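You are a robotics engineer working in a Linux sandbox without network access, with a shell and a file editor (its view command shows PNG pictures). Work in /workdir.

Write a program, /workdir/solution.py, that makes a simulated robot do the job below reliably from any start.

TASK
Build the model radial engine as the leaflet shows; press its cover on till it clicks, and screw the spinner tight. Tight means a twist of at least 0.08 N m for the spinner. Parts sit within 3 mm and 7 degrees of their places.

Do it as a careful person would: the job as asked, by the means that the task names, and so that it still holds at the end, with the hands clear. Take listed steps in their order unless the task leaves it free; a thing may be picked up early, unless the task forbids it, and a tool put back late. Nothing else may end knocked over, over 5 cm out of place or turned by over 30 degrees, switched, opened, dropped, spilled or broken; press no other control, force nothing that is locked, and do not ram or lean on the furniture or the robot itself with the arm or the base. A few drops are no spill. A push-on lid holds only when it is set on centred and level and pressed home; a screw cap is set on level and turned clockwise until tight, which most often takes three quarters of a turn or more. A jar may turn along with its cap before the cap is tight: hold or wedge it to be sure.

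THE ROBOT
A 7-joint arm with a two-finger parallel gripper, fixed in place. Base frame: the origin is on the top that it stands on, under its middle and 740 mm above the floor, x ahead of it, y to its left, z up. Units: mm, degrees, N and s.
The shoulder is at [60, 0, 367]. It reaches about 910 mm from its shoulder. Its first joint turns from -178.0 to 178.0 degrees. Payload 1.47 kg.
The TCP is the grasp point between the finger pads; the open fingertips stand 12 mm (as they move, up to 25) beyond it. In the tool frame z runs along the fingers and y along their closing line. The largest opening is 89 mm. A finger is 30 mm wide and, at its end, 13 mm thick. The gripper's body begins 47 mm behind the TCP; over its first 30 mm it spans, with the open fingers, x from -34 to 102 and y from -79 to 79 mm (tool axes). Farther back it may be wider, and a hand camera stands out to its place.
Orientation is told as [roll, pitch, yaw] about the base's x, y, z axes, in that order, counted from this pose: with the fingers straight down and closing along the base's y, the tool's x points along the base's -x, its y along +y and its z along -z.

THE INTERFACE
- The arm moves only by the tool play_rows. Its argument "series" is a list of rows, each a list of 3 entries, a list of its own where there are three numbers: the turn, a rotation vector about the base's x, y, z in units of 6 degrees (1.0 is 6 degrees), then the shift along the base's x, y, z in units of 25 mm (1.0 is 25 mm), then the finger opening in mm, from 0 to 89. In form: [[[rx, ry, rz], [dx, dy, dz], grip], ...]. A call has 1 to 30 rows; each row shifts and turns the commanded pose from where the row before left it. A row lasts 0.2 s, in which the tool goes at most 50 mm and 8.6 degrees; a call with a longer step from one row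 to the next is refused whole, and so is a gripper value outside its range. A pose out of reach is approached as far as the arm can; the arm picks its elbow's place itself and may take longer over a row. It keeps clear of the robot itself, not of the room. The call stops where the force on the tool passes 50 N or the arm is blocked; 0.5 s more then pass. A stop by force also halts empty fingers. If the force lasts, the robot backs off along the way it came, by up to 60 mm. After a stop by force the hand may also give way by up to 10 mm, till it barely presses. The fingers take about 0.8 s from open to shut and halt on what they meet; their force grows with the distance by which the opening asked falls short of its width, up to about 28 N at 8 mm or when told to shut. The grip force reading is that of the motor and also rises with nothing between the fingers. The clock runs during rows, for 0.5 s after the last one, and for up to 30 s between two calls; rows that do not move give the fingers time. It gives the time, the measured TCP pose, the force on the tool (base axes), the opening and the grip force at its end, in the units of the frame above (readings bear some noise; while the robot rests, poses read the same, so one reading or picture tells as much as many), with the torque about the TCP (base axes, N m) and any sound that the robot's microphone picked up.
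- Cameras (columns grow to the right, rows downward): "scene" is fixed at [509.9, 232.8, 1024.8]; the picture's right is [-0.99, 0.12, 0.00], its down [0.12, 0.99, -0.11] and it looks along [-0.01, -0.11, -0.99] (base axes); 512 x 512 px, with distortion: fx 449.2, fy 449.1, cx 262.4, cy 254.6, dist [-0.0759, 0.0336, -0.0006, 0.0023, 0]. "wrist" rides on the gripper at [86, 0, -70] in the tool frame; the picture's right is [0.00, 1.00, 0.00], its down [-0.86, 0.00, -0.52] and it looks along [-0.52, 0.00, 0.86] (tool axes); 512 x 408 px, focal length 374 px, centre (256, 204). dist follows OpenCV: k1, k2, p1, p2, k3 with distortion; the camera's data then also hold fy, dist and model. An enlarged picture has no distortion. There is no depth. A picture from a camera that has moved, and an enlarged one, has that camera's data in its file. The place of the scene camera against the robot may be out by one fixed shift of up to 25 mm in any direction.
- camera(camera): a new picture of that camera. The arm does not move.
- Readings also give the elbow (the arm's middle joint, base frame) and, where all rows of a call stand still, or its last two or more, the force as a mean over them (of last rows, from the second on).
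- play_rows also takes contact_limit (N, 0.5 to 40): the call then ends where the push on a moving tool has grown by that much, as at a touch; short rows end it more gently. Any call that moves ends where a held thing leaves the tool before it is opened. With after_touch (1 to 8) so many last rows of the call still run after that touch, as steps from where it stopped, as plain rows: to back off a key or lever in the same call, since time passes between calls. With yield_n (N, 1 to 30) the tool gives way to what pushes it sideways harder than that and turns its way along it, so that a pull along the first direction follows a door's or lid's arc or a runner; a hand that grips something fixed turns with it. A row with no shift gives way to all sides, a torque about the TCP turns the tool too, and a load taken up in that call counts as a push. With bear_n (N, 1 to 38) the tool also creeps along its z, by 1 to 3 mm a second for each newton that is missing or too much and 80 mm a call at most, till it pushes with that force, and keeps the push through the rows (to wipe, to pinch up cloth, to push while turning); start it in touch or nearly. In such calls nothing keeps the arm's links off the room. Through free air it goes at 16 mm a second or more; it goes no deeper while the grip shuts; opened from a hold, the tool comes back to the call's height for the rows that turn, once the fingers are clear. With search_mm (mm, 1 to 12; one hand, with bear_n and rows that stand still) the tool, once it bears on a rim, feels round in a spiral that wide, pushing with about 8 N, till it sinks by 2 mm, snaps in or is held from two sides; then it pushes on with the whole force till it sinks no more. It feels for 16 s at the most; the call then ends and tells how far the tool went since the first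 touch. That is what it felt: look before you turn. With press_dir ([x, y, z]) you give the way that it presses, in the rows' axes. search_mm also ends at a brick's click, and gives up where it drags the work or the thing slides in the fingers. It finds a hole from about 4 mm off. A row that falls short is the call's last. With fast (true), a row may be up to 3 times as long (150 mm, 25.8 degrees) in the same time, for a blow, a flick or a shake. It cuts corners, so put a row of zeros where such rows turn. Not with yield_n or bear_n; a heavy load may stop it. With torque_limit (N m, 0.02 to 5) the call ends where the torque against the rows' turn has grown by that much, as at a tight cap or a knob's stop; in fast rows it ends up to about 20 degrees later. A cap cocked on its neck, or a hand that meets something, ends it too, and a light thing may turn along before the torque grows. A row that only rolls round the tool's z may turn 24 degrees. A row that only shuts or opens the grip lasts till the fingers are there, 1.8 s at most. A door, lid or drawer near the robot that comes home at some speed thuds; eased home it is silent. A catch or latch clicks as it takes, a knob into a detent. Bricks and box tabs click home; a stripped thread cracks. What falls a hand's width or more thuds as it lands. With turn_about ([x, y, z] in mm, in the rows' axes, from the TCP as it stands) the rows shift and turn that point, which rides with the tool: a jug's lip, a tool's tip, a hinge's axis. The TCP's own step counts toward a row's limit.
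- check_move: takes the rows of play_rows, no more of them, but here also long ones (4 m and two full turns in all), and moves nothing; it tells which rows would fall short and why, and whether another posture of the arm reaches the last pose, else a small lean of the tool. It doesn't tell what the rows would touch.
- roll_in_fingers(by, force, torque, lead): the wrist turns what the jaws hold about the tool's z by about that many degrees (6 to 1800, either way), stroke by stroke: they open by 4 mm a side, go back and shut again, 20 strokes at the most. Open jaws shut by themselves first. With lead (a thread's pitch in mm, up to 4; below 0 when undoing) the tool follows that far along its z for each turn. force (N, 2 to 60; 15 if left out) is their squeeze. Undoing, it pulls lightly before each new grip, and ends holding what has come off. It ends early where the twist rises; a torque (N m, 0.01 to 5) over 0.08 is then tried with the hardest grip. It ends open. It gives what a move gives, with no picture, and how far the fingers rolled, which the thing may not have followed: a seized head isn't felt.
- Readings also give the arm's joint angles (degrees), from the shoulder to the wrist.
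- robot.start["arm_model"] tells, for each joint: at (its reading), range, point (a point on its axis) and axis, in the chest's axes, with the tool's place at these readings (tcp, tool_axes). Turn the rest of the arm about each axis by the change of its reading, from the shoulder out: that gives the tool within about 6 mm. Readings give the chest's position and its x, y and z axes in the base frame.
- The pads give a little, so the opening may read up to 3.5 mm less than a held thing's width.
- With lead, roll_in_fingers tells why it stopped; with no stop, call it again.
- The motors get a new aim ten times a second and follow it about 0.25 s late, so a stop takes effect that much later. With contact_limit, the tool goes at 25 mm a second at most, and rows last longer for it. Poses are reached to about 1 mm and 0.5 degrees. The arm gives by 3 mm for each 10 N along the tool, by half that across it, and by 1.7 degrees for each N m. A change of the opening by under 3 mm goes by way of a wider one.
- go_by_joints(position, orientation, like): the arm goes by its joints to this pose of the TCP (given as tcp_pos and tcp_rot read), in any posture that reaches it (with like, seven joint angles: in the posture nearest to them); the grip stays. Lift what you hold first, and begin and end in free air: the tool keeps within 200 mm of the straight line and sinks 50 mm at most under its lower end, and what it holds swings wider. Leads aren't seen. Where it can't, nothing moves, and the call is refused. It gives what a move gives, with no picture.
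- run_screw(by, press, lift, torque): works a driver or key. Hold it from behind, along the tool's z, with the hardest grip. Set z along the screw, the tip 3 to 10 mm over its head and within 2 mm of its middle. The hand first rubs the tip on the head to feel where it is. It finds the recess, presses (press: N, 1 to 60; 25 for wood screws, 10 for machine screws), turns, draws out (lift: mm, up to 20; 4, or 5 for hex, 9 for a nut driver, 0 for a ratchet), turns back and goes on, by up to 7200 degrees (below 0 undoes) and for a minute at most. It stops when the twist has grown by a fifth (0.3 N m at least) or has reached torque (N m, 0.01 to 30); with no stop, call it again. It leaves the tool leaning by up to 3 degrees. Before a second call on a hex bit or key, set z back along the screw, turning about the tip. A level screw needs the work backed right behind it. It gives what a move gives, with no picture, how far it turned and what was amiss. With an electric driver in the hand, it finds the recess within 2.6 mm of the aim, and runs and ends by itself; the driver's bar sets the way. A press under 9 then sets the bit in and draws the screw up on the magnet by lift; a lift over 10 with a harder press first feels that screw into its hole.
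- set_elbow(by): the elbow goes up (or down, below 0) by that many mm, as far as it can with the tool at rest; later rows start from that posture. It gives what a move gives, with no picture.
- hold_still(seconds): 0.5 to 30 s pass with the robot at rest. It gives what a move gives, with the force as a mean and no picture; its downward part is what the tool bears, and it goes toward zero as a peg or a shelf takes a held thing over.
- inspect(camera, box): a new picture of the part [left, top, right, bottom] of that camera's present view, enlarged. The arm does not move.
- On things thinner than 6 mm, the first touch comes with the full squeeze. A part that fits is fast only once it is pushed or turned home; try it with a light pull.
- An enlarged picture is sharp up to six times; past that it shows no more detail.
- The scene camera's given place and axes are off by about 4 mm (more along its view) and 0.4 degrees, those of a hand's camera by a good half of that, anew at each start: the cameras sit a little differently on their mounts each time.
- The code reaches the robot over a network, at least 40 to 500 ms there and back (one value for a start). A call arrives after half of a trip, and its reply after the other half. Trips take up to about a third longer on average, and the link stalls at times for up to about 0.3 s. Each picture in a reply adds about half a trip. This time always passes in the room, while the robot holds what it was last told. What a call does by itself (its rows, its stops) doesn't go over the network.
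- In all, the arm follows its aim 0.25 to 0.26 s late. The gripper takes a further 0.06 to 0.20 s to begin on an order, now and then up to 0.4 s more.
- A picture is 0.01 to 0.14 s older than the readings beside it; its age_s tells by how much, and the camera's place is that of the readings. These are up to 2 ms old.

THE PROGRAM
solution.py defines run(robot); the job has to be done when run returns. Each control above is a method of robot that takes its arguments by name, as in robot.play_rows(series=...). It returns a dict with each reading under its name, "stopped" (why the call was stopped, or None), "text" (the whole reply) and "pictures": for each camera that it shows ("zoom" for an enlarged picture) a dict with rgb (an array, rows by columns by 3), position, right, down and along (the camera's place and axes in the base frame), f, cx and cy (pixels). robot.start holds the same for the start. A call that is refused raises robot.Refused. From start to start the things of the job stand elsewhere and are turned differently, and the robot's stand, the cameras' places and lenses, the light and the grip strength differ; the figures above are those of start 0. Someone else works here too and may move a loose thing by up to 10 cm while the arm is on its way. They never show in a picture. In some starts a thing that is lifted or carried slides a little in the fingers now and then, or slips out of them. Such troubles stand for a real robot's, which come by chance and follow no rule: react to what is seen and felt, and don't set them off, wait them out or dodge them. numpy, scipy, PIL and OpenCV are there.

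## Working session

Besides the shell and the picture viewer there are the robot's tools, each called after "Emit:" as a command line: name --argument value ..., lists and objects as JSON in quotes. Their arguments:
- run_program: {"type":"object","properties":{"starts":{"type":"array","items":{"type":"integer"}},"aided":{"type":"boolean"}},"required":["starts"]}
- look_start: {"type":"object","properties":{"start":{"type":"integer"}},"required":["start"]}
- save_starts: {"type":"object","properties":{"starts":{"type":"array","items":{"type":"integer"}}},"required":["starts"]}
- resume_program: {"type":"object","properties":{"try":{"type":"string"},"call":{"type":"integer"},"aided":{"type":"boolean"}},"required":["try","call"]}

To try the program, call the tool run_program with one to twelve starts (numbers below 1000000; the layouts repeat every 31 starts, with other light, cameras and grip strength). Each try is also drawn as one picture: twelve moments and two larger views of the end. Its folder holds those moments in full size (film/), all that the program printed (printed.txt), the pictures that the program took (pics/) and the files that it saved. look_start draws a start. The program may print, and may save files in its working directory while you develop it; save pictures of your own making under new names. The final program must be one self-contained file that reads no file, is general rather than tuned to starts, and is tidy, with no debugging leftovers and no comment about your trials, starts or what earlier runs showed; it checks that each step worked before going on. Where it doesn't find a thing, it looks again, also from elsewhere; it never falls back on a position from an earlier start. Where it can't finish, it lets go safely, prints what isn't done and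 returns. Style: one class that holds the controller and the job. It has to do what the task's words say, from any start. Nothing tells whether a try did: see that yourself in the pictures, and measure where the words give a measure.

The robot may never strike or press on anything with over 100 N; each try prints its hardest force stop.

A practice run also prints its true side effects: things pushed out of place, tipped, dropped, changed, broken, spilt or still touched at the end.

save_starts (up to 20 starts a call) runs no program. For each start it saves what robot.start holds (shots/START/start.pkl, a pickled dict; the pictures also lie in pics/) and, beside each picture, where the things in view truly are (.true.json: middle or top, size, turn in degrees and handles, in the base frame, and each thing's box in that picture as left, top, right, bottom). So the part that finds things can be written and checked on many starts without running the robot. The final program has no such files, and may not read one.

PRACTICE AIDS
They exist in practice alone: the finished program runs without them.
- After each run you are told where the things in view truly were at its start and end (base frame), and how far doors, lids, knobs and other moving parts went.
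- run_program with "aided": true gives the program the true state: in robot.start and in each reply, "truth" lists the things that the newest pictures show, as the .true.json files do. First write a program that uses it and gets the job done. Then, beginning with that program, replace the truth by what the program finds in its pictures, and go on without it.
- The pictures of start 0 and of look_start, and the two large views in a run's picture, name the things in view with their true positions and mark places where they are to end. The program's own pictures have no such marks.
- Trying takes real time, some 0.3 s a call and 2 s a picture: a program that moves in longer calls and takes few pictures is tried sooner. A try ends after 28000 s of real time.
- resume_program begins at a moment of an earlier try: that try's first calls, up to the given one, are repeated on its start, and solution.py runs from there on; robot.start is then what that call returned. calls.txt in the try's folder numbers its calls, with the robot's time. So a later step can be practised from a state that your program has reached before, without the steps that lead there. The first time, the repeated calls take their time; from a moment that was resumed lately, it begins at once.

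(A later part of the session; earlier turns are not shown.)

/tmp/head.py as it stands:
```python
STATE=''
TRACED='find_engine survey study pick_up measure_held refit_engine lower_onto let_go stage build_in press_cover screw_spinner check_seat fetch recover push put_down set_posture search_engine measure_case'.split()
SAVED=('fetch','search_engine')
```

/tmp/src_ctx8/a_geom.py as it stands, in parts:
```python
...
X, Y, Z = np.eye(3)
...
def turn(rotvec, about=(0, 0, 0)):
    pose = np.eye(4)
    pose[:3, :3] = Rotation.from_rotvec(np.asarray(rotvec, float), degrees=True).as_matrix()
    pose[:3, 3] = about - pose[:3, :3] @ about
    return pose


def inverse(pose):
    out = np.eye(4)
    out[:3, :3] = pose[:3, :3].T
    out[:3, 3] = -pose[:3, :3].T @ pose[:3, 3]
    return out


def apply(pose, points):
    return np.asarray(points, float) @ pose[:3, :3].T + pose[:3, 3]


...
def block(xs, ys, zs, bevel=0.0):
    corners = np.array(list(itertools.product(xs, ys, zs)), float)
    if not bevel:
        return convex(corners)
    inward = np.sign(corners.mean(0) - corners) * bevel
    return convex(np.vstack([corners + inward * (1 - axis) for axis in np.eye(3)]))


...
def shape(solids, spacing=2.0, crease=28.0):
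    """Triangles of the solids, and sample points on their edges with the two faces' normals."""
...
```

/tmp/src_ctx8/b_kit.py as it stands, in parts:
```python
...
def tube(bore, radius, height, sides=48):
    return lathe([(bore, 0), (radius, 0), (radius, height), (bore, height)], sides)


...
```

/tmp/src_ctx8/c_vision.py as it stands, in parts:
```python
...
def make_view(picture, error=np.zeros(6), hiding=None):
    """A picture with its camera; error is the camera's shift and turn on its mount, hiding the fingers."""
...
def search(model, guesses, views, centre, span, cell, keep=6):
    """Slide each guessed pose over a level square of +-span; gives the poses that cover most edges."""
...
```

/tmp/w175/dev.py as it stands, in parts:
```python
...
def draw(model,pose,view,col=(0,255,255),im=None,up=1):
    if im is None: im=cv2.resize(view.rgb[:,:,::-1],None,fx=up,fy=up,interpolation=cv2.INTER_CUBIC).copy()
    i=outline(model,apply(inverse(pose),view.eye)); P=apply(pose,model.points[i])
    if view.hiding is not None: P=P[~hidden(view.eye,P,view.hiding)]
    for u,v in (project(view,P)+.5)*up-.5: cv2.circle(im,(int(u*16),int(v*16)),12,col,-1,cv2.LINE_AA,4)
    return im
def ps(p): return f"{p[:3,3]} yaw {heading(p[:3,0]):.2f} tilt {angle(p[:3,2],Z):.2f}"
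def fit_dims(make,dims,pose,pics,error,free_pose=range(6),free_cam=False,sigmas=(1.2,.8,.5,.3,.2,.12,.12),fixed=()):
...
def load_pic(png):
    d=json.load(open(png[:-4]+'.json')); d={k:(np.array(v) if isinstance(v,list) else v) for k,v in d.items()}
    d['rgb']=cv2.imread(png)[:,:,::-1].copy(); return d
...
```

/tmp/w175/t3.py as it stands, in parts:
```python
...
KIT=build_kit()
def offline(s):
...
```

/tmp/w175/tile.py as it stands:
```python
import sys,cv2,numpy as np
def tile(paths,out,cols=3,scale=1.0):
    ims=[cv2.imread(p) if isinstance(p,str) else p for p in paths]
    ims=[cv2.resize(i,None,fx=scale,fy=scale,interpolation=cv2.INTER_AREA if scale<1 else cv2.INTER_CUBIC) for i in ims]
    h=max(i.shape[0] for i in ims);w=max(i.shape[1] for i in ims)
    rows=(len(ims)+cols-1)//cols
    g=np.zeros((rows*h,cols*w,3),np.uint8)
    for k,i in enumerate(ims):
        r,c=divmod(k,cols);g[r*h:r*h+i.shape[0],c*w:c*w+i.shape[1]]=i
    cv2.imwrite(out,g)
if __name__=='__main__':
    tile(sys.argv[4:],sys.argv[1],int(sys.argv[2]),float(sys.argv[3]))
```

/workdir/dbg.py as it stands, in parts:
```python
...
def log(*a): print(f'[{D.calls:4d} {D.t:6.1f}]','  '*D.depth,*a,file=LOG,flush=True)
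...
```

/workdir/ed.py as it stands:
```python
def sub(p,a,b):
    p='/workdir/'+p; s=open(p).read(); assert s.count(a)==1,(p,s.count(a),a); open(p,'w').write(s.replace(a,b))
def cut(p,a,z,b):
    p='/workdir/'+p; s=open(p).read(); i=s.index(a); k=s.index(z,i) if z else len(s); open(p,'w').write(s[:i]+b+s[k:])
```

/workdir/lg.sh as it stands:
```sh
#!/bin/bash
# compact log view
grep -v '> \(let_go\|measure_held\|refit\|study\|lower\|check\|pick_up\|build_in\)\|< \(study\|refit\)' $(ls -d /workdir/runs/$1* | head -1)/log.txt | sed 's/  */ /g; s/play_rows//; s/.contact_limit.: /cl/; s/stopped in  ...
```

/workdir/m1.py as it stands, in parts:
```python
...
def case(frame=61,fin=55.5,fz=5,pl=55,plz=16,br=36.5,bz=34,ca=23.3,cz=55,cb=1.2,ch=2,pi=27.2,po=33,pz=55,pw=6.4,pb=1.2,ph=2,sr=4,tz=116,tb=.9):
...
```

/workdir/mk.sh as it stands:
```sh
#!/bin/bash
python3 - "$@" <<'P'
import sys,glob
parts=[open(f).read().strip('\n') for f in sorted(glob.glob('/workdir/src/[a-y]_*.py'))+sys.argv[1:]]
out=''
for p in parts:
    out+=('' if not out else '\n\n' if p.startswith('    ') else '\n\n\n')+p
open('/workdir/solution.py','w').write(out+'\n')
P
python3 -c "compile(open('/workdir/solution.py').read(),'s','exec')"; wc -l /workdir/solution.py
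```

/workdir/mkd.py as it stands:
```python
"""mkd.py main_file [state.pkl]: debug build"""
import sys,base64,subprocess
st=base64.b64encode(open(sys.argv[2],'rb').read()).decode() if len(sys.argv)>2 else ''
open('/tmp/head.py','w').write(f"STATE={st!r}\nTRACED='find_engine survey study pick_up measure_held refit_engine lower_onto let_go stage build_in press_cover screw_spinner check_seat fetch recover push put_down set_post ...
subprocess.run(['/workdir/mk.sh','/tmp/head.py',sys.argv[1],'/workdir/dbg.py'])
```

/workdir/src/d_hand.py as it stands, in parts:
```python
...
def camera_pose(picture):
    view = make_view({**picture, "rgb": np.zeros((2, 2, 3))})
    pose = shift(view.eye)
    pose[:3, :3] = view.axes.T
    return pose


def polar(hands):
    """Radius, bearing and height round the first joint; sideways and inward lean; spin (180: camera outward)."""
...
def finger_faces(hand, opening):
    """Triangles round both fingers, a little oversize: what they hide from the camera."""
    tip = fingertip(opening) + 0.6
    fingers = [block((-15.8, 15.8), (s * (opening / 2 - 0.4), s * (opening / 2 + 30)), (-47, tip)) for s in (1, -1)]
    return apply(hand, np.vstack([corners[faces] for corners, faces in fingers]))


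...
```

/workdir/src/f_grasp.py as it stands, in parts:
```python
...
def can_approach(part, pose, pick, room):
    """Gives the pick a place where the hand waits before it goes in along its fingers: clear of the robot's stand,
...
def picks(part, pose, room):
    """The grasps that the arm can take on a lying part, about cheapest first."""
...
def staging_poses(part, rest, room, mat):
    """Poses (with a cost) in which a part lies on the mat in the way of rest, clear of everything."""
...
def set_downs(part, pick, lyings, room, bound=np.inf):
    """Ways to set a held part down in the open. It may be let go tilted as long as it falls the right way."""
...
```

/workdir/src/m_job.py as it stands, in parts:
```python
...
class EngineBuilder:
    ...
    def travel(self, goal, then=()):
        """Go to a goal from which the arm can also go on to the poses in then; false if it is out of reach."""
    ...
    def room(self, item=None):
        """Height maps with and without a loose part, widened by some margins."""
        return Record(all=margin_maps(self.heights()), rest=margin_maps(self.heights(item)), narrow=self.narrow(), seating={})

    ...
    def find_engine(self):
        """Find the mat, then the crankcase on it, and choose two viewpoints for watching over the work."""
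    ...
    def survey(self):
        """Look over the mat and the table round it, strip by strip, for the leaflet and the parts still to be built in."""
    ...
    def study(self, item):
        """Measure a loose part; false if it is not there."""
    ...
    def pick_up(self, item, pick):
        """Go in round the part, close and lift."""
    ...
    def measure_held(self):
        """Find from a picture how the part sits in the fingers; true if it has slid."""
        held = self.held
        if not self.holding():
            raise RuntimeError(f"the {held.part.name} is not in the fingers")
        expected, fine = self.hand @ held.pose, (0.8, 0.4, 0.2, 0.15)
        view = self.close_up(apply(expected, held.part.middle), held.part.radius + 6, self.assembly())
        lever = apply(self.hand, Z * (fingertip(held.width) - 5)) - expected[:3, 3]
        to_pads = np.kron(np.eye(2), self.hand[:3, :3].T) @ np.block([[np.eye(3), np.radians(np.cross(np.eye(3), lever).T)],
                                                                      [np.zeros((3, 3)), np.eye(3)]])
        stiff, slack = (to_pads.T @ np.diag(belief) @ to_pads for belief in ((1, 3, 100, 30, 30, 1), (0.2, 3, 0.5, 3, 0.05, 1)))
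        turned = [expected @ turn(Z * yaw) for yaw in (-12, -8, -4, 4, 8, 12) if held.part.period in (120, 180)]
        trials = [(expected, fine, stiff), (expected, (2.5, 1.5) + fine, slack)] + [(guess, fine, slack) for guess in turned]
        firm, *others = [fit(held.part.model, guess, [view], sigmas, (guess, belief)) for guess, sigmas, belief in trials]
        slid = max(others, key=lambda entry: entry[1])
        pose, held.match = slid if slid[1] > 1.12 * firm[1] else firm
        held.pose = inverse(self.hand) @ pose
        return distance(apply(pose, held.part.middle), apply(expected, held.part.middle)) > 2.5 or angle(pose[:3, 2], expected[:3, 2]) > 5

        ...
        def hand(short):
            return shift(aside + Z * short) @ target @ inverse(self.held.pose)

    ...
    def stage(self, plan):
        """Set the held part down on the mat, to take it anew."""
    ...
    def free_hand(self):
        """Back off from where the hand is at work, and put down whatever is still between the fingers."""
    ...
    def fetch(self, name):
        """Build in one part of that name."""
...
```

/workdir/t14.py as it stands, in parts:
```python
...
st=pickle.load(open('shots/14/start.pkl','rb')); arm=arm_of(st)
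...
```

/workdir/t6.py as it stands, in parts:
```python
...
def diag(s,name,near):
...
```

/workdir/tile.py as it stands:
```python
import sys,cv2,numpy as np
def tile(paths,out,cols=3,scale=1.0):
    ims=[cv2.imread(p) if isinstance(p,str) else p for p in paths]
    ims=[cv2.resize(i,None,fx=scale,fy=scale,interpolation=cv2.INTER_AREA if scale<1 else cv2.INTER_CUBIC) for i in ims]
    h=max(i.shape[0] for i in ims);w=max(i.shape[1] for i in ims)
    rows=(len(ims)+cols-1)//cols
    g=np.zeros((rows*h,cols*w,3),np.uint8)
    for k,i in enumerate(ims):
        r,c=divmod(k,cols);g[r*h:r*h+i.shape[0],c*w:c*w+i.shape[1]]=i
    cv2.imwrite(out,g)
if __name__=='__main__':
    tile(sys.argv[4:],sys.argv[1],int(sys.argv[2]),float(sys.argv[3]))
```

View /tmp/a.jpg

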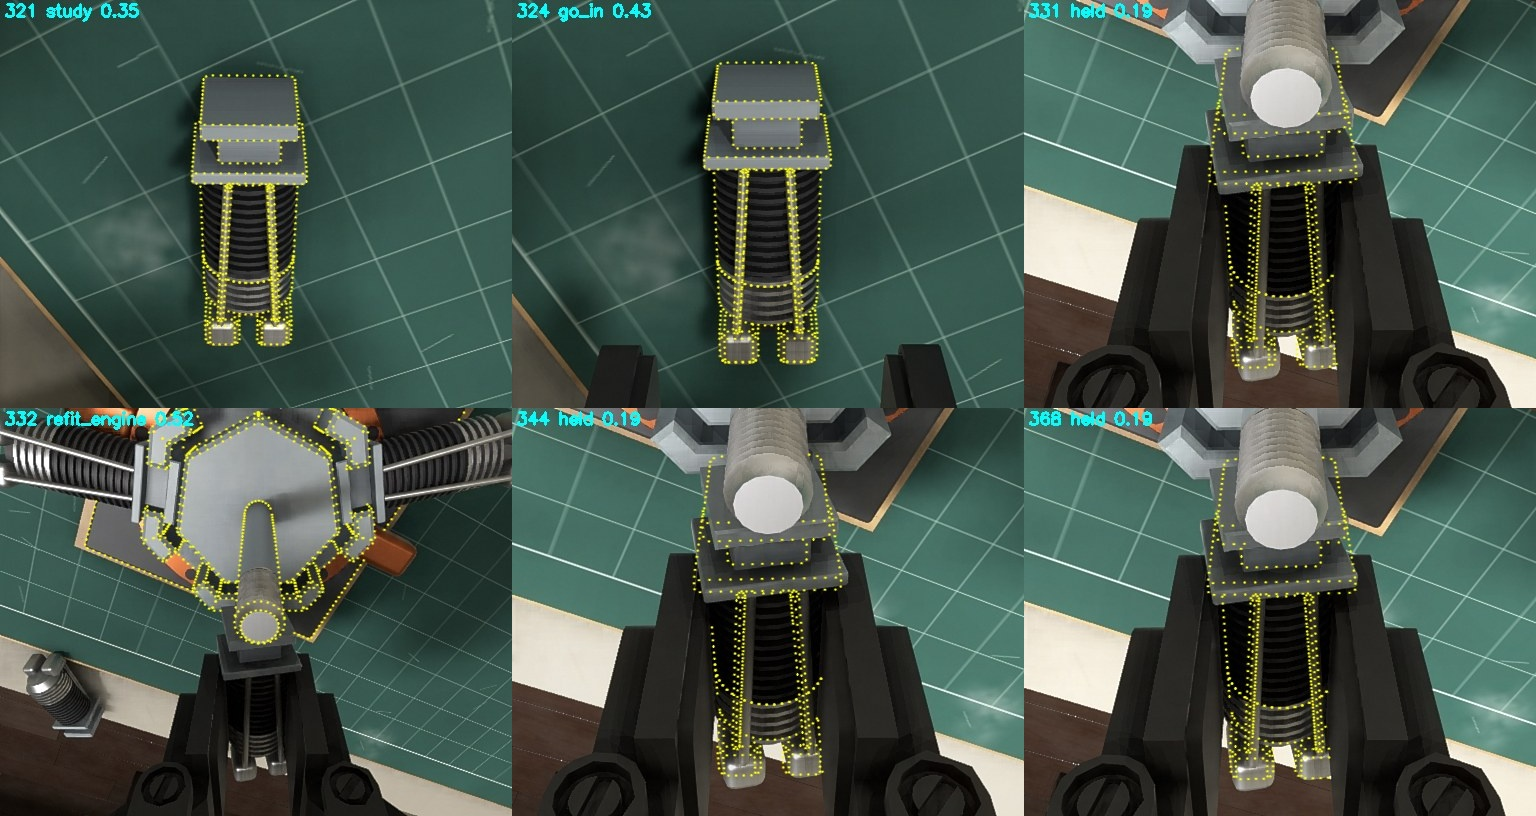

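```bash
cd /workdir && python3 - <<'E'
from ed import *
s=open('src/m_job.py').read()
a=s.index('        stiff, slack = (to_pads'); b=s.index('        firm, *others =')
s=s[:a]+'''        stiff, slack, rolling = (to_pads.T @ np.diag(belief) @ to_pads for belief in
                                 ((1, 3, 100, 30, 30, 1), (0.2, 3, 0.5, 3, 0.05, 1), (0.5, 3, 10, 0.1, 3, 1)))
        trials = [(expected, fine, stiff), (expected, (2.5, 1.5) + fine, slack)]
        if held.part.period in (120, 180):
            trials += [(expected @ turn(Z * yaw), fine, slack) for yaw in (-12, -8, -4, 4, 8, 12)]
        if held.part.name == "cylinder" and held.width < 22:
            trials += [(expected @ turn(X * roll, Z * 10), fine, rolling) for roll in (-14, -7, 7, 14)]
'''+s[b:]
open('src/m_job.py','w').write(s)
E
cat > t18.py <<'E'
from t3 import *
R='runs/036_start130'; st=pickle.load(open(R+'/state0272.pkl','rb')); s=st['s']
j=offline(37); j.engine=s['engine']; j.mount=s['mount']; j.camera_error=s['camera_error']; j.built=[]
ims=[]
for n in sys.argv[1:]:
    p=load_pic(glob.glob(f'{R}/pics/*{n}_zoom.png')[0]); j.hand=camera_pose(p)@inverse(j.mount); part=KIT['cylinder']
    g=part.grasps; k=np.argmin(np.abs(g.poses[:,:3,3]-(5,0,28.4)).sum(1)+g.costs+5*(g.poses[:,2,2]+1))
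    j.held=Record(part=part,pose=inverse(g.poses[k]),width=19.9); j.reply={'width':19.7}; before=j.hand@j.held.pose
    v=make_view(p,j.camera_error,np.vstack([finger_faces(j.hand,19.7),apply(j.engine,j.case.triangles)])); j.close_up=lambda *a:v
    print(j.measure_held(),j.held.match,ps(inverse(before)@j.hand@j.held.pose)); ims.append(draw(part.model,j.hand@j.held.pose,v))
cv2.imwrite('/tmp/a.jpg',np.hstack(ims))
E
grep -n "inspect" runs/036_start130/calls.txt | sed -n 1,3p; ls runs/036_start130/pics | head -8; grep -n "^ *\(331\|344\|420\)\b" runs/036_start130/calls.txt
```

```text
1:1 2.0 s inspect
7:7 14.2 s inspect
10:10 19.2 s inspect
331:331 801.0 s inspect
344:344 818.5 s inspect
420:420 953.0 s inspectls: cannot access 'runs/036_start130/pics': No such file or directory
```

```bash
cd /workdir && cat > main8.py <<'E'
def force_stage(j,item,rest):
    part=item.part; assert j.study(item); room=j.room(item); ly=[(rest,90 if rest[2,2]<0.9 else 0,*staging_poses(part,rest,room,j.mat))]; plans=[]; seen=set()
    for pick in picks(part,item.pose,room):
        if pick.style not in seen and can_approach(part,item.pose,pick,room):
            seen.add(pick.style); plans+=set_downs(part,pick,ly,room)
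            if len(plans)>3: break
    plan=min(plans,key=lambda p:p.cost); j.opening=plan.pick.opening; log('NOTE forced',part.name,polar(plan.pick.hand).round(),polar(plan.berth@plan.pick.grasp).round(),plan.pick.grasp[:3,3])
    assert j.travel(plan.pick.hover); j.pick_up(item,plan.pick); j.stage(plan); return j.loose[-1]
def main(j):
    if not STATE: j.find_engine(); j.survey()
    item=next(i for i in j.loose if i.part.name=='hub plate')
    try:
        for k in range(4): item=force_stage(j,item,np.eye(4))
    except Exception as e: log('NOTE hub failed',repr(e)); j.free_hand()
    j.fetch('exhaust ring')
    cyl=sorted((i for i in j.loose if i.part.name=='cylinder'),key=lambda i:abs(polar(i.pose)[0]-480)); keep=j.loose
    item=force_stage(j,cyl[0],turn(X*90)); item=force_stage(j,item,turn(Y*-2.5)@turn(X*180))
    others=[i for i in j.loose if i.part.name=='cylinder' and i is not item]
    opts=j.options; j.options=lambda part:((i,p) for i,p in opts(part) if not any(i is o for o in others))
    j.fetch('cylinder')
E
python3 mkd.py main8.py
```

```text
1986 /workdir/solution.py
```

Emit:
run_program --starts '[36,39,62]'

```text
start 36: the program ran to its end; ended at 278 s after 136 calls; force stops 0; side effects: none; picture: runs/039_start36/film.png
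truly, at the start (base frame, mm): exhaust ring middle [729.0, -19.0, 16.0], turned -4.0 degrees; finned cylinder middle [476.0, -38.0, 21.0], turned 90.0 degrees; finned cylinder middle [564.0, 279.0, 11.0], turned -172.0 degrees; finned cylinder middle [413.0, 73.0, 21.0], turned 92.0 degrees; finned cylinder middle [290.0, 26.0, 21.0], turned 102.0 degrees; finned cylinder middle [428.0, 281.0, 11.0], turned -146.0 degrees; finned cylinder middle [330.0, 280.0, 11.0], turned 27.0 degrees; finned cylinder middle [306.0, 108.0, 21.0], turned 12.0 degrees; ignition ring middle [815.0, 112.0, 16.0], turned 8.0 degrees; large gear middle [793.0, 211.0, 15.0], turned -107.0 degrees; small gear middle [639.0, 61.0, 15.0], turned 144.0 degrees; small gear middle [651.0, 251.0, 15.0], turned 168.0 degrees; small gear middle [434.0, 197.0, 15.0], turned 63.0 degrees; gear housing middle [711.0, 248.0, 22.0], turned 176.0 degrees; propeller middle [247.0, -43.0, 16.0], turned 88.0 degrees; hub plate middle [526.0, -15.0, 19.0], turned 180.0 degrees
truly, at the end (base frame, mm): exhaust ring middle [521.0, 121.0, 32.0], turned 0.0 degrees; finned cylinder middle [476.0, -38.0, 21.0], turned 89.0 degrees; finned cylinder middle [564.0, 279.0, 11.0], turned -172.0 degrees; finned cylinder middle [413.0, 73.0, 21.0], turned 92.0 degrees; finned cylinder middle [290.0, 26.0, 21.0], turned 102.0 degrees; finned cylinder middle [699.0, 18.0, 20.0], turned -92.0 degrees; finned cylinder middle [330.0, 280.0, 11.0], turned 27.0 degrees; finned cylinder middle [306.0, 108.0, 21.0], turned 12.0 degrees; ignition ring middle [815.0, 112.0, 16.0], turned 8.0 degrees; large gear middle [793.0, 211.0, 15.0], turned -107.0 degrees; small gear middle [639.0, 61.0, 15.0], turned 144.0 degrees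; small gear middle [651.0, 251.0, 15.0], turned 168.0 degrees; small gear middle [434.0, 197.0, 15.0], turned 63.0 degrees; gear housing middle [711.0, 248.0, 22.0], turned 176.0 degrees; propeller middle [247.0, -43.0, 16.0], turned 88.0 degrees; hub plate middle [355.0, 209.0, 12.0], turned -165.0 degrees
pkl','wb'))
             ~~~~~~~~~~~^^^^^^^^^^^^^^^^^^^^^^^^^^^^^^^^^^^^^^^^^^^^^^^^^
AttributeError: Can't get local object 'main.<locals>.<lambda>'

built 1 robot t 277.7 real 293 calls 136

start 39: the program ran to its end; ended at 295 s after 134 calls; force stops 0; side effects: none; picture: runs/039_start39/film.png
truly, at the start (base frame, mm): exhaust ring middle [727.0, 27.0, 16.0], turned 6.0 degrees; finned cylinder middle [290.0, 304.0, 21.0], turned -102.0 degrees; finned cylinder middle [569.0, 111.0, 21.0], turned -3.0 degrees; finned cylinder middle [353.0, 74.0, 21.0], turned -79.0 degrees; finned cylinder middle [418.0, 64.0, 21.0], turned 148.0 degrees; finned cylinder middle [252.0, 140.0, 21.0], turned -176.0 degrees; finned cylinder middle [196.0, 90.0, 21.0], turned -95.0 degrees; finned cylinder middle [264.0, 69.0, 21.0], turned -42.0 degrees; ignition ring middle [755.0, 178.0, 16.0], turned 44.0 degrees; large gear middle [730.0, 336.0, 5.0], turned 41.0 degrees; small gear middle [593.0, 204.0, 15.0], turned 102.0 degrees; small gear middle [612.0, 303.0, 15.0], turned 153.0 degrees; small gear middle [379.0, 324.0, 5.0], turned 148.0 degrees; gear housing middle [486.0, 298.0, 22.0], turned -134.0 degrees; propeller middle [280.0, 13.0, 16.0], turned -180.0 degrees; hub plate middle [476.0, 35.0, 19.0], turned -180.0 degrees
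truly, at the end (base frame, mm): exhaust ring middle [470.0, 171.0, 32.0], turned -12.0 degrees; finned cylinder middle [292.0, 304.0, 21.0], turned -102.0 degrees; finned cylinder middle [715.0, 34.0, 20.0], turned -76.0 degrees; finned cylinder middle [353.0, 74.0, 21.0], turned -79.0 degrees; finned cylinder middle [418.0, 64.0, 21.0], turned 148.0 degrees; finned cylinder middle [252.0, 140.0, 21.0], turned -176.0 degrees; finned cylinder middle [196.0, 90.0, 21.0], turned -95.0 degrees; finned cylinder middle [264.0, 69.0, 21.0], turned -42.0 degrees; ignition ring middle [755.0, 178.0, 16.0], turned 44.0 degrees; large gear middle [730.0, 336.0, 5.0], turned 41.0 degrees; small gear middle [593.0, 204.0, 15.0], turned 102.0 degrees; small gear middle [612.0, 303.0, 15.0], turned 153.0 degrees; small gear middle [379.0, 324.0, 5.0], turned 148.0 degrees; gear housing middle [486.0, 298.0, 22.0], turned -134.0 degrees; propeller middle [280.0, 13.0, 16.0], turned 180.0 degrees; hub plate middle [336.0, 238.0, 12.0], turned -141.0 degrees
pkl','wb'))
             ~~~~~~~~~~~^^^^^^^^^^^^^^^^^^^^^^^^^^^^^^^^^^^^^^^^^^^^^^^^^
AttributeError: Can't get local object 'main.<locals>.<lambda>'

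built 1 robot t 294.3 real 303 calls 134

start 62: the program ran to its end; ended at 289 s after 137 calls; force stops 0; side effects: none; picture: runs/039_start62/film.png
truly, at the start (base frame, mm): exhaust ring middle [774.0, -77.0, 16.0], turned 169.0 degrees; finned cylinder middle [486.0, 175.0, 21.0], turned 170.0 degrees; finned cylinder middle [243.0, -38.0, 21.0], turned 33.0 degrees; finned cylinder middle [454.0, 235.0, 11.0], turned 164.0 degrees; finned cylinder middle [354.0, 166.0, 21.0], turned 123.0 degrees; finned cylinder middle [365.0, 10.0, 21.0], turned -29.0 degrees; finned cylinder middle [330.0, 72.0, 21.0], turned 167.0 degrees; finned cylinder middle [274.0, 170.0, 21.0], turned 166.0 degrees; ignition ring middle [594.0, 207.0, 16.0], turned -167.0 degrees; large gear middle [653.0, -113.0, 15.0], turned -135.0 degrees; small gear middle [407.0, 184.0, 15.0], turned 51.0 degrees; small gear middle [437.0, 132.0, 15.0], turned 147.0 degrees; small gear middle [673.0, -68.0, 15.0], turned -165.0 degrees; gear housing middle [683.0, 111.0, 22.0], turned 90.0 degrees; propeller middle [330.0, -87.0, 16.0], turned 180.0 degrees; hub plate middle [526.0, -65.0, 19.0], turned 180.0 degrees
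truly, at the end (base frame, mm): exhaust ring middle [520.0, 71.0, 32.0], turned -180.0 degrees; finned cylinder middle [742.0, -48.0, 20.0], turned -91.0 degrees; finned cylinder middle [243.0, -38.0, 21.0], turned 33.0 degrees; finned cylinder middle [454.0, 235.0, 11.0], turned 164.0 degrees; finned cylinder middle [354.0, 166.0, 21.0], turned 123.0 degrees; finned cylinder middle [365.0, 10.0, 21.0], turned -29.0 degrees; finned cylinder middle [330.0, 72.0, 21.0], turned 167.0 degrees; finned cylinder middle [274.0, 170.0, 21.0], turned 166.0 degrees; ignition ring middle [594.0, 207.0, 16.0], turned -167.0 degrees; small gear middle [407.0, 184.0, 15.0], turned 52.0 degrees; small gear middle [437.0, 132.0, 15.0], turned 147.0 degrees; small gear middle [673.0, -68.0, 15.0], turned -164.0 degrees; gear housing middle [683.0, 111.0, 22.0], turned 90.0 degrees; propeller middle [330.0, -87.0, 16.0], turned -180.0 degrees; hub plate middle [638.0, -5.0, 12.0], turned -169.0 degrees; crankcase cover middle [796.0, 46.0, 21.0], turned 65.0 degrees
pkl','wb'))
             ~~~~~~~~~~~^^^^^^^^^^^^^^^^^^^^^^^^^^^^^^^^^^^^^^^^^^^^^^^^^
AttributeError: Can't get local object 'main.<locals>.<lambda>'

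built 1 robot t 288.7 real 304 calls 137
```

```bash
cd /workdir && ./lg.sh 039_start39 190 | awk -F'[][ ]+' '$2>=35 && $2<=134' | head -70; python3 an.py 039
```

```text
[37 57.3] exhau 729,27 t1 m62; ignit 756,178 t0 m57; prope 281,13 t1 m74; housi 487,298 t1 m67; spinn 184,195 t2 m75; cover 547,22 t1 m62; cylin 420,63 t3 m37; cylin 264,69 t2 m36; cylin 253
[43 87.9] locate hub plate [476.65 34.93 16.55] yaw 5.8 tilt 1.7 m 0.62 off [-0.96 0.41 -0.26] sunk -6.16 green 0.0
[43 87.9] NOTE forced hub plate [421. 5. 41. -0. 8. 181.] [362. 41. 38. 0. -6. 184.] [-3.98 0. 24.57]
[46 91.8] fit go_in 1 d [0.13 -0.09 -0.01] [0.04 0.06 0.01] m 0.59
[46 91.8] fit go_in 3 d [-0.04 -0.05 -0.15] [0.04 0.11 -0.99] m 0.59
[50 102.0] picked w 25.9 [-17 23 21 130 -14 38 10]
[50 102.0] > stage 
[53 105.7] hfit [-1.19 -0.18 -0.5] [-0.72 0.67 -0.01] [0.49, 0.57]
[54 110.2]  15 {cl6} | p [334.7, 235.8, 38.1] F [-0.5, 0.6, -0.8] w 25.9 
[54 110.2] < lower_onto -0.50458425970041
[63 123.4] locate hub plate [336.9 238.11 9.22] yaw 0.2 tilt 0.8 m 0.59 off [0.37 0.46 -0.78] sunk 0.96 green 0.13
[63 123.4] tumbled: same
[63 123.4] NOTE hub failed ValueError('min() iterable argument is empty')
[63 123.4] > fetch exhaust ring
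[69 140.4] locate exhaust ring [727.72 27.22 10.27] yaw 7.3 tilt 0.4 m 0.61 off [-0.88 0.31 0.56] sunk 0.02 green 0.0
[69 140.4] plan plan exhaust ring seat cost 0.4 (0.3) w12.0 o11 [605. 2. 37. 0. -0. 186.] [387. 26. 53. -0. -0. 154.] tcp [63. 0. 26.9] t0.1
[72 145.7] fit go_in 1 d [-0.14 -0.15 0.09] [-0.19 0.13 0.25] m 0.68
[72 145.7] fit go_in 3 d [-0.02 -0.05 0.1] [-0.22 0.11 0.05] m 0.61
[76 156.4] picked w 14.1 [-21 48 28 92 -28 47 11]
[79 160.6] hfit [0.38 -0.37 -0.34] [-0.31 0.93 11.79] [0.47, 0.5, 0.52, 0.5, 0.5, 0.51, 0.5, 0.53]
[80 160.6] fit refit_engine 1 d [-0.12 0.04 -0.] [0. -0. 0.01] m 0.43
[82 168.8]  21 {cl6} | p [408.7, 183.5, 53.3] F [-0.9, 0.0, 4.1] w 14.1 
[83 170.3]  3 {} | p [408.8, 183.6, 53.3] F [-0.6, -0.5, 3.4] w 14.1 mean force: [-0.29, -0.23, 2.85]
[83 170.3] < lower_onto 1.0055024578524652
[94 184.8] fit refit_engine 2 d [0.14 -0.12 -0.] [0. -0. 0.03] m 0.40
[94 184.8] SEAT [0.21 -0.71 -0.51] yaw -0.6 tilt 0.4 [0.48] True 0
[100 194.6] locate cylinder [569.32 111.06 10.17] yaw -3.6 tilt 0.3 m 0.33 off [-0.65 -0.14 0.5] sunk -0.04 green 0.09
[100 194.6] NOTE forced cylinder [522. 13. 44. -10. 3. 254.] [641. 3. 35. 13. -60. 192.] [0.2 3.71 34.06]
[103 204.9] fit go_in 1 d [-0.12 0.13 -0.03] [-0.04 0.01 -0.03] m 0.37
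[103 204.9] fit go_in 3 d [-0.17 -0.03 -0.22] [-0.02 0.1 -0.12] m 0.35
[107 215.1] picked w 54.2 [-7 36 25 111 -36 45 -45]
[107 215.1] > stage 
[110 220.0] hfit [-0.16 0.5 -0.03] [-0.04 -0.01 0.03] [0.34, 0.34]
[111 224.5]  15 {cl6} | p [700.4, 32.3, 35.0] F [0.5, 0.9, 1.6] w 54.2 
[111 224.5] < lower_onto 0.06838208361843812
[120 237.6] locate cylinder [728.38 40.04 21.31] yaw -72.4 tilt 93.6 m 0.33 off [-2.65 -1.6 -0.31] sunk 0.43 green 0.01
[120 237.6] tumbled: same
[120 237.6] NOTE forced cylinder [664. 3. 39. 2. -3. 194.] [649. 3. 37. 11. -61. 193.] [0.2 18.38 5.]
[123 270.2] fit go_in 1 d [-0.24 0.1 0.] [-0.15 -0.01 0.5] m 0.36
[123 270.2] fit go_in 3 d [-0.06 0.05 -0.03] [-0.41 1.24 0.38] m 0.33
[127 280.1] picked w 54.2 [-12 54 21 78 -19 48 -5]
[127 280.1] > stage 
[130 283.8] hfit [0.51 0.04 -1.51] [-0.43 1.68 -0.17] [0.33, 0.41]
[131 288.3]  15 {cl6} | p [706.9, 34.0, 37.4] F [-0.2, 0.5, 2.0] w 54.2 
[131 288.3] < lower_onto 0.009256114431607898
[134 294.3] Traceback (most recent call last):
039_start36 stages 3 postures 2 Fmax 3.5 85 exhaust ring
     43 : NOTE forced hub plate [462. -2. 41. 1. -8. 180.] [363. 35. 38. 1. 6. 175.] [ 3.98 0. 24.57]
     63 : NOTE hub failed ValueError('min() iterable argument is empty')
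     102 exhaust ring: NOTE forced cylinder [463. 36. 35. 0. 1. 89.] [632. 1. 49. -2. -62. 179.] [ 0.2 15. 34.38]
     122 exhaust ring: NOTE forced cylinder [642. 1. 46. 2. -1. 182.] [625. 2. 39. -3. -62. 180.] [ 0.2 25.38 6. ]
039_start39 stages 3 postures 1 Fmax 4.2 82 exhaust ring
     43 : NOTE forced hub plate [421. 5. 41. -0. 8. 181.] [362. 41. 38. 0. -6. 184.] [-3.98 0. 24.57]
     63 : NOTE hub failed ValueError('min() iterable argument is empty')
     100 exhaust ring: NOTE forced cylinder [522. 13. 44. -10. 3. 254.] [641. 3. 35. 13. -60. 192.] [ 0.2 3.71 34.06]
     120 exhaust ring: NOTE forced cylinder [664. 3. 39. 2. -3. 194.] [649. 3. 37. 11. -61. 193.] [ 0.2 18.38 5. ]
039_start62 stages 3 postures 2 Fmax 1.5 134 exhaust ring
     43 : NOTE forced hub plate [468. -8. 41. 1. -8. 183.] [581. -0. 38. -0. 6. 180.] [ 3.98 0. 24.57]
     63 : NOTE hub failed ValueError('min() iterable argument is empty')
     100 exhaust ring: NOTE forced cylinder [460. 22. 42. 9. -5. 58.] [676. -4. 37. 4. -52. 184.] [ 0.2 3.19 31.1 ]
     123 exhaust ring: NOTE forced cylinder [694. -4. 39. 2. -4. 189.] [679. -4. 37. 3. -62. 186.] [ 0.2 18.38 5. ]
```

```bash
cd /workdir && R=runs/039_start39; ls $R/ov007* $R/ov009* ; python3 tile.py /tmp/a.jpg 2 1.2 $R/ov0072*go_in.jpg $R/ov0079*held.jpg $R/ov0094*seat.jpg; grep -h "picked w\|hfit" runs/030*/log.txt runs/03[5-9]*/log.txt | head -0; for r in runs/030* runs/03[5-9]*; do grep -A12 "> fetch exhaust" $r/log.txt 2>/dev/null | grep "picked\|plan " | cut -c1-130; done
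```

```text
runs/039_start39/ov0072_9_go_in.jpg
runs/039_start39/ov0079_0_held.jpg
runs/039_start39/ov0094_2_refit_engine.jpg
runs/039_start39/ov0094_3_seat.jpg
runs/039_start39/ov0094_4_seat.jpg
[  39   94.2]    plan plan exhaust ring seat cost 0.4 (0.3) w12.0 o11 [604.   2.  37.   0.  -0. 185.] [386.  26.  53.   0.  -0. 15
[  46  107.9]    picked w 14.1 [ 0 43  1 94 -1 42 -5]
[  36   95.2]    plan plan exhaust ring stage cost 5.2 (2.0) w11.3 o11 [660.  -3.  36.   5.   4. 105.] [602.  13.  37.  -0.  -0. 1
[  43  115.9]    picked w 11.1 [-17  61  20  65 -14  61  79]
[  36   78.1]    plan plan exhaust ring stage cost 6.6 (2.5) w9.8 o11 [747.  -7.  43.  16. -33. 193.] [668.  -1.  41.   1. -40. 18
[  43   93.0]    picked w 8.8 [-48  71  46  85 -57  14   8]
[  36   81.6]    plan plan exhaust ring seat cost 1.4 (0.6) w12.0 o11 [696.   3.  45.   2. -11. 184.] [425.  24.  51.  -8. -18. 15
[  43   96.2]    picked w 14.1 [-15  54  23  81 -26  39  10]
[  36   85.6]    plan plan exhaust ring seat cost 0.4 (0.3) w12.0 o11 [620.  -5.  37.   0.   0. 186.] [402.  10.  53.   0.   0. 17
[  43   99.7]    picked w 14.1 [-26  50  27  88 -27  48  10]
[  39   85.2]    plan plan exhaust ring seat cost 0.4 (0.3) w12.0 o11 [614.   7.  36.   0.  -0. 176.] [431.  23.  53.   0.   0. 15
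[  46   97.6]    picked w 14.1 [ 7 45  0 92  1 43  3]
[  36   80.4]    plan plan exhaust ring seat cost 0.4 (0.3) w12.0 o11 [560.  -3.  37.   0.   0. 183.] [354.  11.  53.  -0.   0. 16
[  43   93.0]    picked w 13.9 [-31  42  31 105 -31  41  17]
[  36   80.1]    plan plan exhaust ring stage cost 6.2 (2.0) w9.8 o11 [776.  -1.  38.  -1. -32. 180.] [673.   2.  40.  -1. -40. 17
[  43   94.0]    picked w 8.9 [-16  62  17  78 -44  14  30]
[  36   81.2]    plan plan exhaust ring seat cost 0.4 (0.3) w12.0 o11 [572.  -5.  37.   0.   0. 186.] [354.  11.  53.  -0.  -0. 16
[  43   94.3]    picked w 14.1 [-35  45  33 102 -33  44  14]
[  36   88.3]    plan plan exhaust ring seat cost 0.4 (0.3) w12.0 o11 [572.  -5.  37.   0.   0. 186.] [354.  12.  53.   0.   0. 16
[  43  102.8]    picked w 14.0 [-33  44  31 101 -31  44  13]
[  36   78.9]    plan plan exhaust ring seat cost 0.4 (0.3) w12.0 o11 [607.  -2.  37.   0.   0. 178.] [415.  17.  53.  -0.   0. 16
[  43   91.4]    picked w 14.2 [-23  48  26  92 -26  46  17]
[  39   88.2]    plan plan exhaust ring seat cost 0.2 (0.0) w12.0 o11 [652.   9.  37.   0.   0. 172.] [477.  27.  53.  -0.   0. 15
[  46  100.7]    picked w 14.0 [ 9 53 -1 77  1 50  7]
[  43   86.4]    plan plan exhaust ring seat cost 0.2 (0.0) w12.0 o11 [653.   9.  37.   0.   0. 172.] [477.  27.  53.   0.  -0. 15
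[  50  100.8]    picked w 14.0 [-12  57  29  76 -29  54  23]
[  43   97.2]    plan plan exhaust ring seat cost 0.4 (0.3) w12.0 o11 [621.  -5.  37.   0.  -0. 186.] [403.  10.  53.   0.   0. 17
[  50  113.8]    picked w 14.0 [-10  47   7  89  -6  44  -2]
[  72  136.1]    plan plan exhaust ring seat cost 0.4 (0.3) w12.0 o11 [606.  -1.  37.   1.   0. 178.] [414.  17.  53.   0.   0. 16
[  79  150.7]    picked w 14.2 [-2 44  0 94  1 43  1]
[  69  140.4]    plan plan exhaust ring seat cost 0.4 (0.3) w12.0 o11 [605.   2.  37.   0.  -0. 186.] [387.  26.  53.  -0.  -0. 15
[  76  156.4]    picked w 14.1 [-21  48  28  92 -28  47  11]
[  69  130.8]    plan plan exhaust ring seat cost 0.4 (0.3) w12.0 o11 [655.  -6.  37.   1.  -0. 176.] [403.  10.  53.   0.   0. 17
[  76  145.8]    picked w 14.1 [-21  55  21  76 -20  53  14]
```

View /tmp/a.jpg

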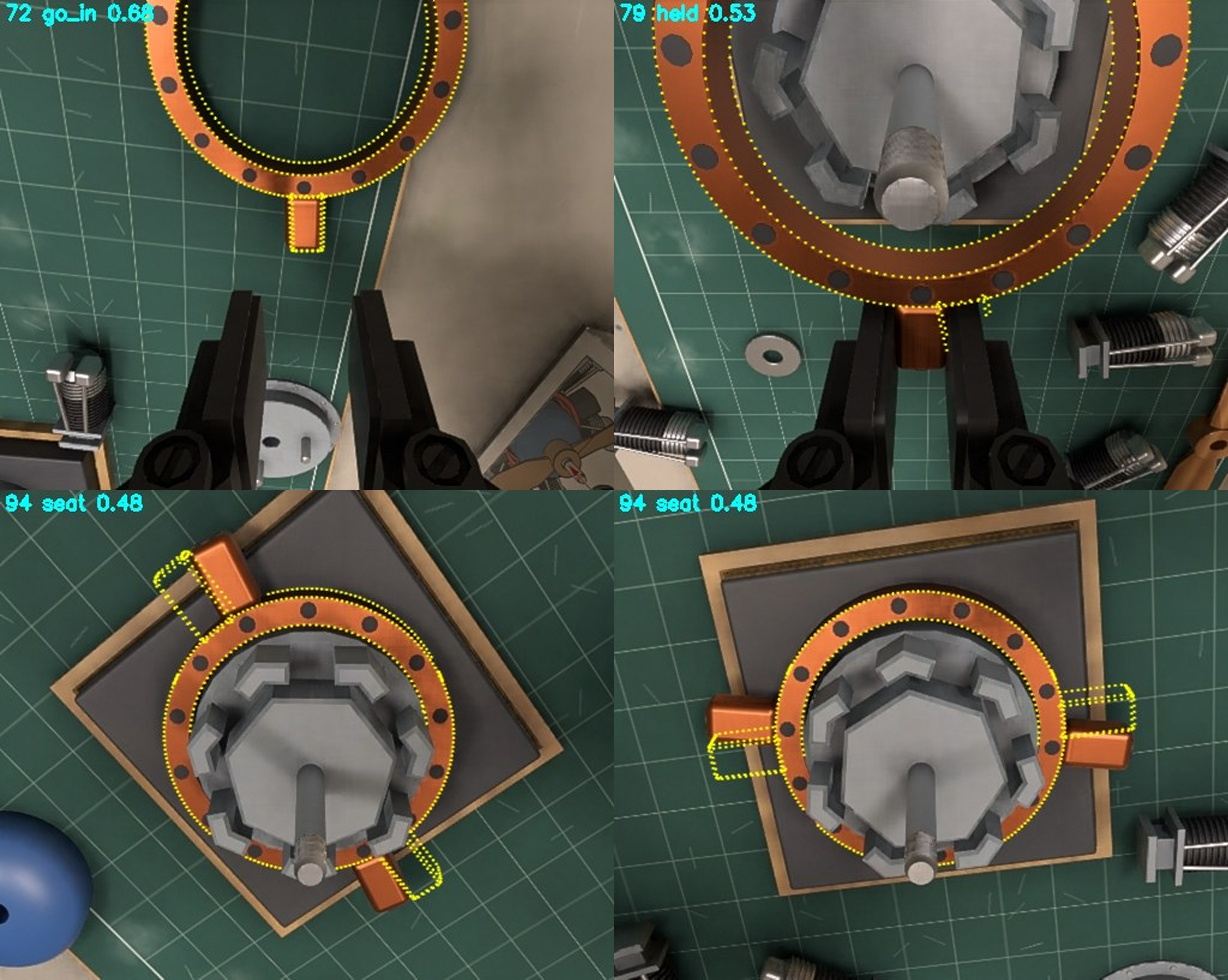

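```bash
cd /workdir && python3 - <<'E'
import glob,re,collections,numpy as np
W=collections.defaultdict(list); Y=collections.defaultdict(list)
for f in glob.glob('runs/03*/log.txt'):
    cur=None
    for l in open(f):
        m=re.search(r'plan \w+ (.*?) (seat|stage) cost.* w([\d.]+) ',l)
        if m: cur=(m[1],float(m[3]))
        m=re.search(r'picked w ([\d.]+)',l)
        if m and cur: W[cur].append(float(m[1]))
        m=re.search(r'hfit \[.*?\] \[(.*?)\]',l)
        if m and cur: Y[cur].append([float(x) for x in m[1].split()])
for k in sorted(W): print(k,len(W[k]),np.percentile(W[k],[0,10,50,90,100]).round(1),'max turn',np.abs(Y[k]).max(0).round(1) if Y[k] else '')
E
ls runs/039_start39/pics | head -40 | tr '\n' ' '; grep inspect runs/039_start39/calls.txt | tr '\n' ' '
```

```text
('cover', 59.7) 11 [57.9 58.  59.9 60.1 60.2] max turn [0.3 0.4 0.4]
('cylinder', 19.9) 108 [ 9.4 19.8 20.  20.2 20.4] max turn [2.6 3.1 0.8]
('cylinder', 21.9) 1 [22. 22. 22. 22. 22.] max turn [0.2 0.3 0.1]
('cylinder', 54.4) 30 [54.1 54.2 54.6 54.9 57.3] max turn [1.9 2.  0.6]
('exhaust ring', 9.8) 2 [8.8 8.8 8.9 8.9 8.9] max turn [1.3 0.1 0.5]
('exhaust ring', 11.3) 1 [11.1 11.1 11.1 11.1 11.1] max turn [1.3 0.5 1.2]
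('exhaust ring', 12.0) 24 [13.7 13.9 14.1 54.4 54.6] max turn [ 0.4  2.3 12.2]
('housing', 58.8) 11 [58.1 58.2 58.8 58.8 59.2] max turn [0.9 2.1 0.6]
('hub plate', 25.8) 11 [25.  25.2 25.5 26.1 26.1] max turn [1.2 2.1 0. ]
('ignition ring', 5.6) 4 [4.  4.  4.  4.1 4.2] max turn [1.2 1.7 1.6]
('ignition ring', 12.4) 3 [12.9 12.9 13.1 13.3 13.4] max turn [0.2 0.3 0.4]
('ignition ring', 76.0) 8 [74.6 74.7 75.4 75.8 75.9] max turn [1.7 0.5 0.5]
('large gear', 18.9) 11 [17.9 18.3 18.7 18.9 18.9] max turn [0.4 2.1 0.3]
('propeller', 23.9) 12 [23.  23.2 23.6 24.1 24.1] max turn [0.5 1.3 0.9]
('small gear', 14.1) 36 [13.4 13.5 13.8 14.1 14.3] max turn [0.6 0.8 0.4]
('spinner', 25.9) 11 [25.3 25.4 25.9 26.1 26.2] max turn [1.6 2.4 0.1]
000_scene.json 000_scene.png 000_wrist.json 000_wrist.png 001_zoom.json 001_zoom.png 008_wrist.json 008_wrist.png 009_zoom.json 009_zoom.png 013_zoom.json 013_zoom.png 016_zoom.json 016_zoom.png 020_zoom.json 020_zoom.png 024_zoom.json 024_zoom.png 028_zoom.json 028_zoom.png 032_zoom.json 032_zoom.png 035_zoom.json 035_zoom.png 036_zoom.json 036_zoom.png 040_zoom.json 040_zoom.png 041_zoom.json 041_zoom.png 045_zoom.json 045_zoom.png 046_zoom.json 046_zoom.png 050_zoom.json 050_zoom.png 054_zoom.json 054_zoom.png 057_zoom.json 057_zoom.png 1 3.2 s inspect 7 15.5 s inspect 10 21.4 s inspect 13 25.8 s inspect 16 29.9 s inspect 19 34.4 s inspect 22 40.4 s inspect 25 45.8 s inspect 28 49.7 s inspect 29 50.2 s inspect 32 53.5 s inspect 33 54.2 s inspect 36 57.6 s inspect 37 58.1 s inspect 40 84.9 s inspect 43 88.2 s inspect 46 92.1 s inspect 53 106.1 s inspect 60 119.5 s inspect 63 123.8 s inspect 66 137.4 s inspect 69 140.7 s inspect 72 146.1 s inspect 79 160.9 s inspect 80 161.8 s inspect 89 178.7 s inspect 90 179.3 s inspect 93 185.2 s inspect 94 185.7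 s inspect 97 191.3 s inspect 100 194.9 s inspect 103 205.2 s inspect 110 220.3 s inspect 117 234.6 s inspect 120 237.9 s inspect 123 270.5 s inspect 130 284.1 s inspect 
```

```bash
cd /workdir && cat > t19.py <<'E'
from dev import *
ims=[]
def make(w=7,b=1.6,L=67.8,h=12,ri=37.7,ro=45.85,H=11.7,z0=0.):
    return shape([tube(ri,ro,H,64)]+[block((s*43,s*L),(-w,w),(z0,h),b) for s in(1,-1)],2)
for f in ('runs/039_start39/study0069.pkl','runs/039_start36/study0072.pkl','runs/039_start62/study0069.pkl'):
    d=pickle.load(open(f,'rb')); pics=[p for p,_ in d['views']]
    dims,pose,err=fit_dims(make,dict(w=7,b=1.6,L=67.8,h=12,ri=37.7,ro=45.85,H=11.7),d['out'][0],pics,d['err'],sigmas=(.5,.3,.2,.12,.12))
    ims+=[draw(make(**dims),pose,make_view(p,err),up=1) for p in pics]
cv2.imwrite('/tmp/a.jpg',cv2.resize(np.hstack(ims[:2]),None,fx=1.6,fy=1.6))
E
python3 t19.py
```

```text
[727.71  27.25   9.93] yaw 7.69 tilt 0.22 err [ 0.22  0.21  5.1   0.16  0.14 -0.13] match [0.64 0.68] rms 0.118
{'w': 8.01, 'b': 2.29, 'L': 68.12, 'h': 11.35, 'ri': 37.81, 'ro': 45.78, 'H': 12.02}
[728.43 -18.41  10.65] yaw 176.01 tilt 0.51 err [ 0.7  -0.21  4.42 -0.02  0.06  0.12] match [0.61 0.71] rms 0.128
{'w': 6.92, 'b': 2.52, 'L': 68.06, 'h': 11.27, 'ri': 37.59, 'ro': 45.77, 'H': 11.38}
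[774.07 -76.2   10.47] yaw 169.75 tilt 0.63 err [-2.1  -0.48  3.19  0.04  0.02  0.12] match [0.57 0.64] rms 0.15
{'w': 6.9, 'b': 2.56, 'L': 68.11, 'h': 11.28, 'ri': 37.6, 'ro': 45.82, 'H': 11.22}
```

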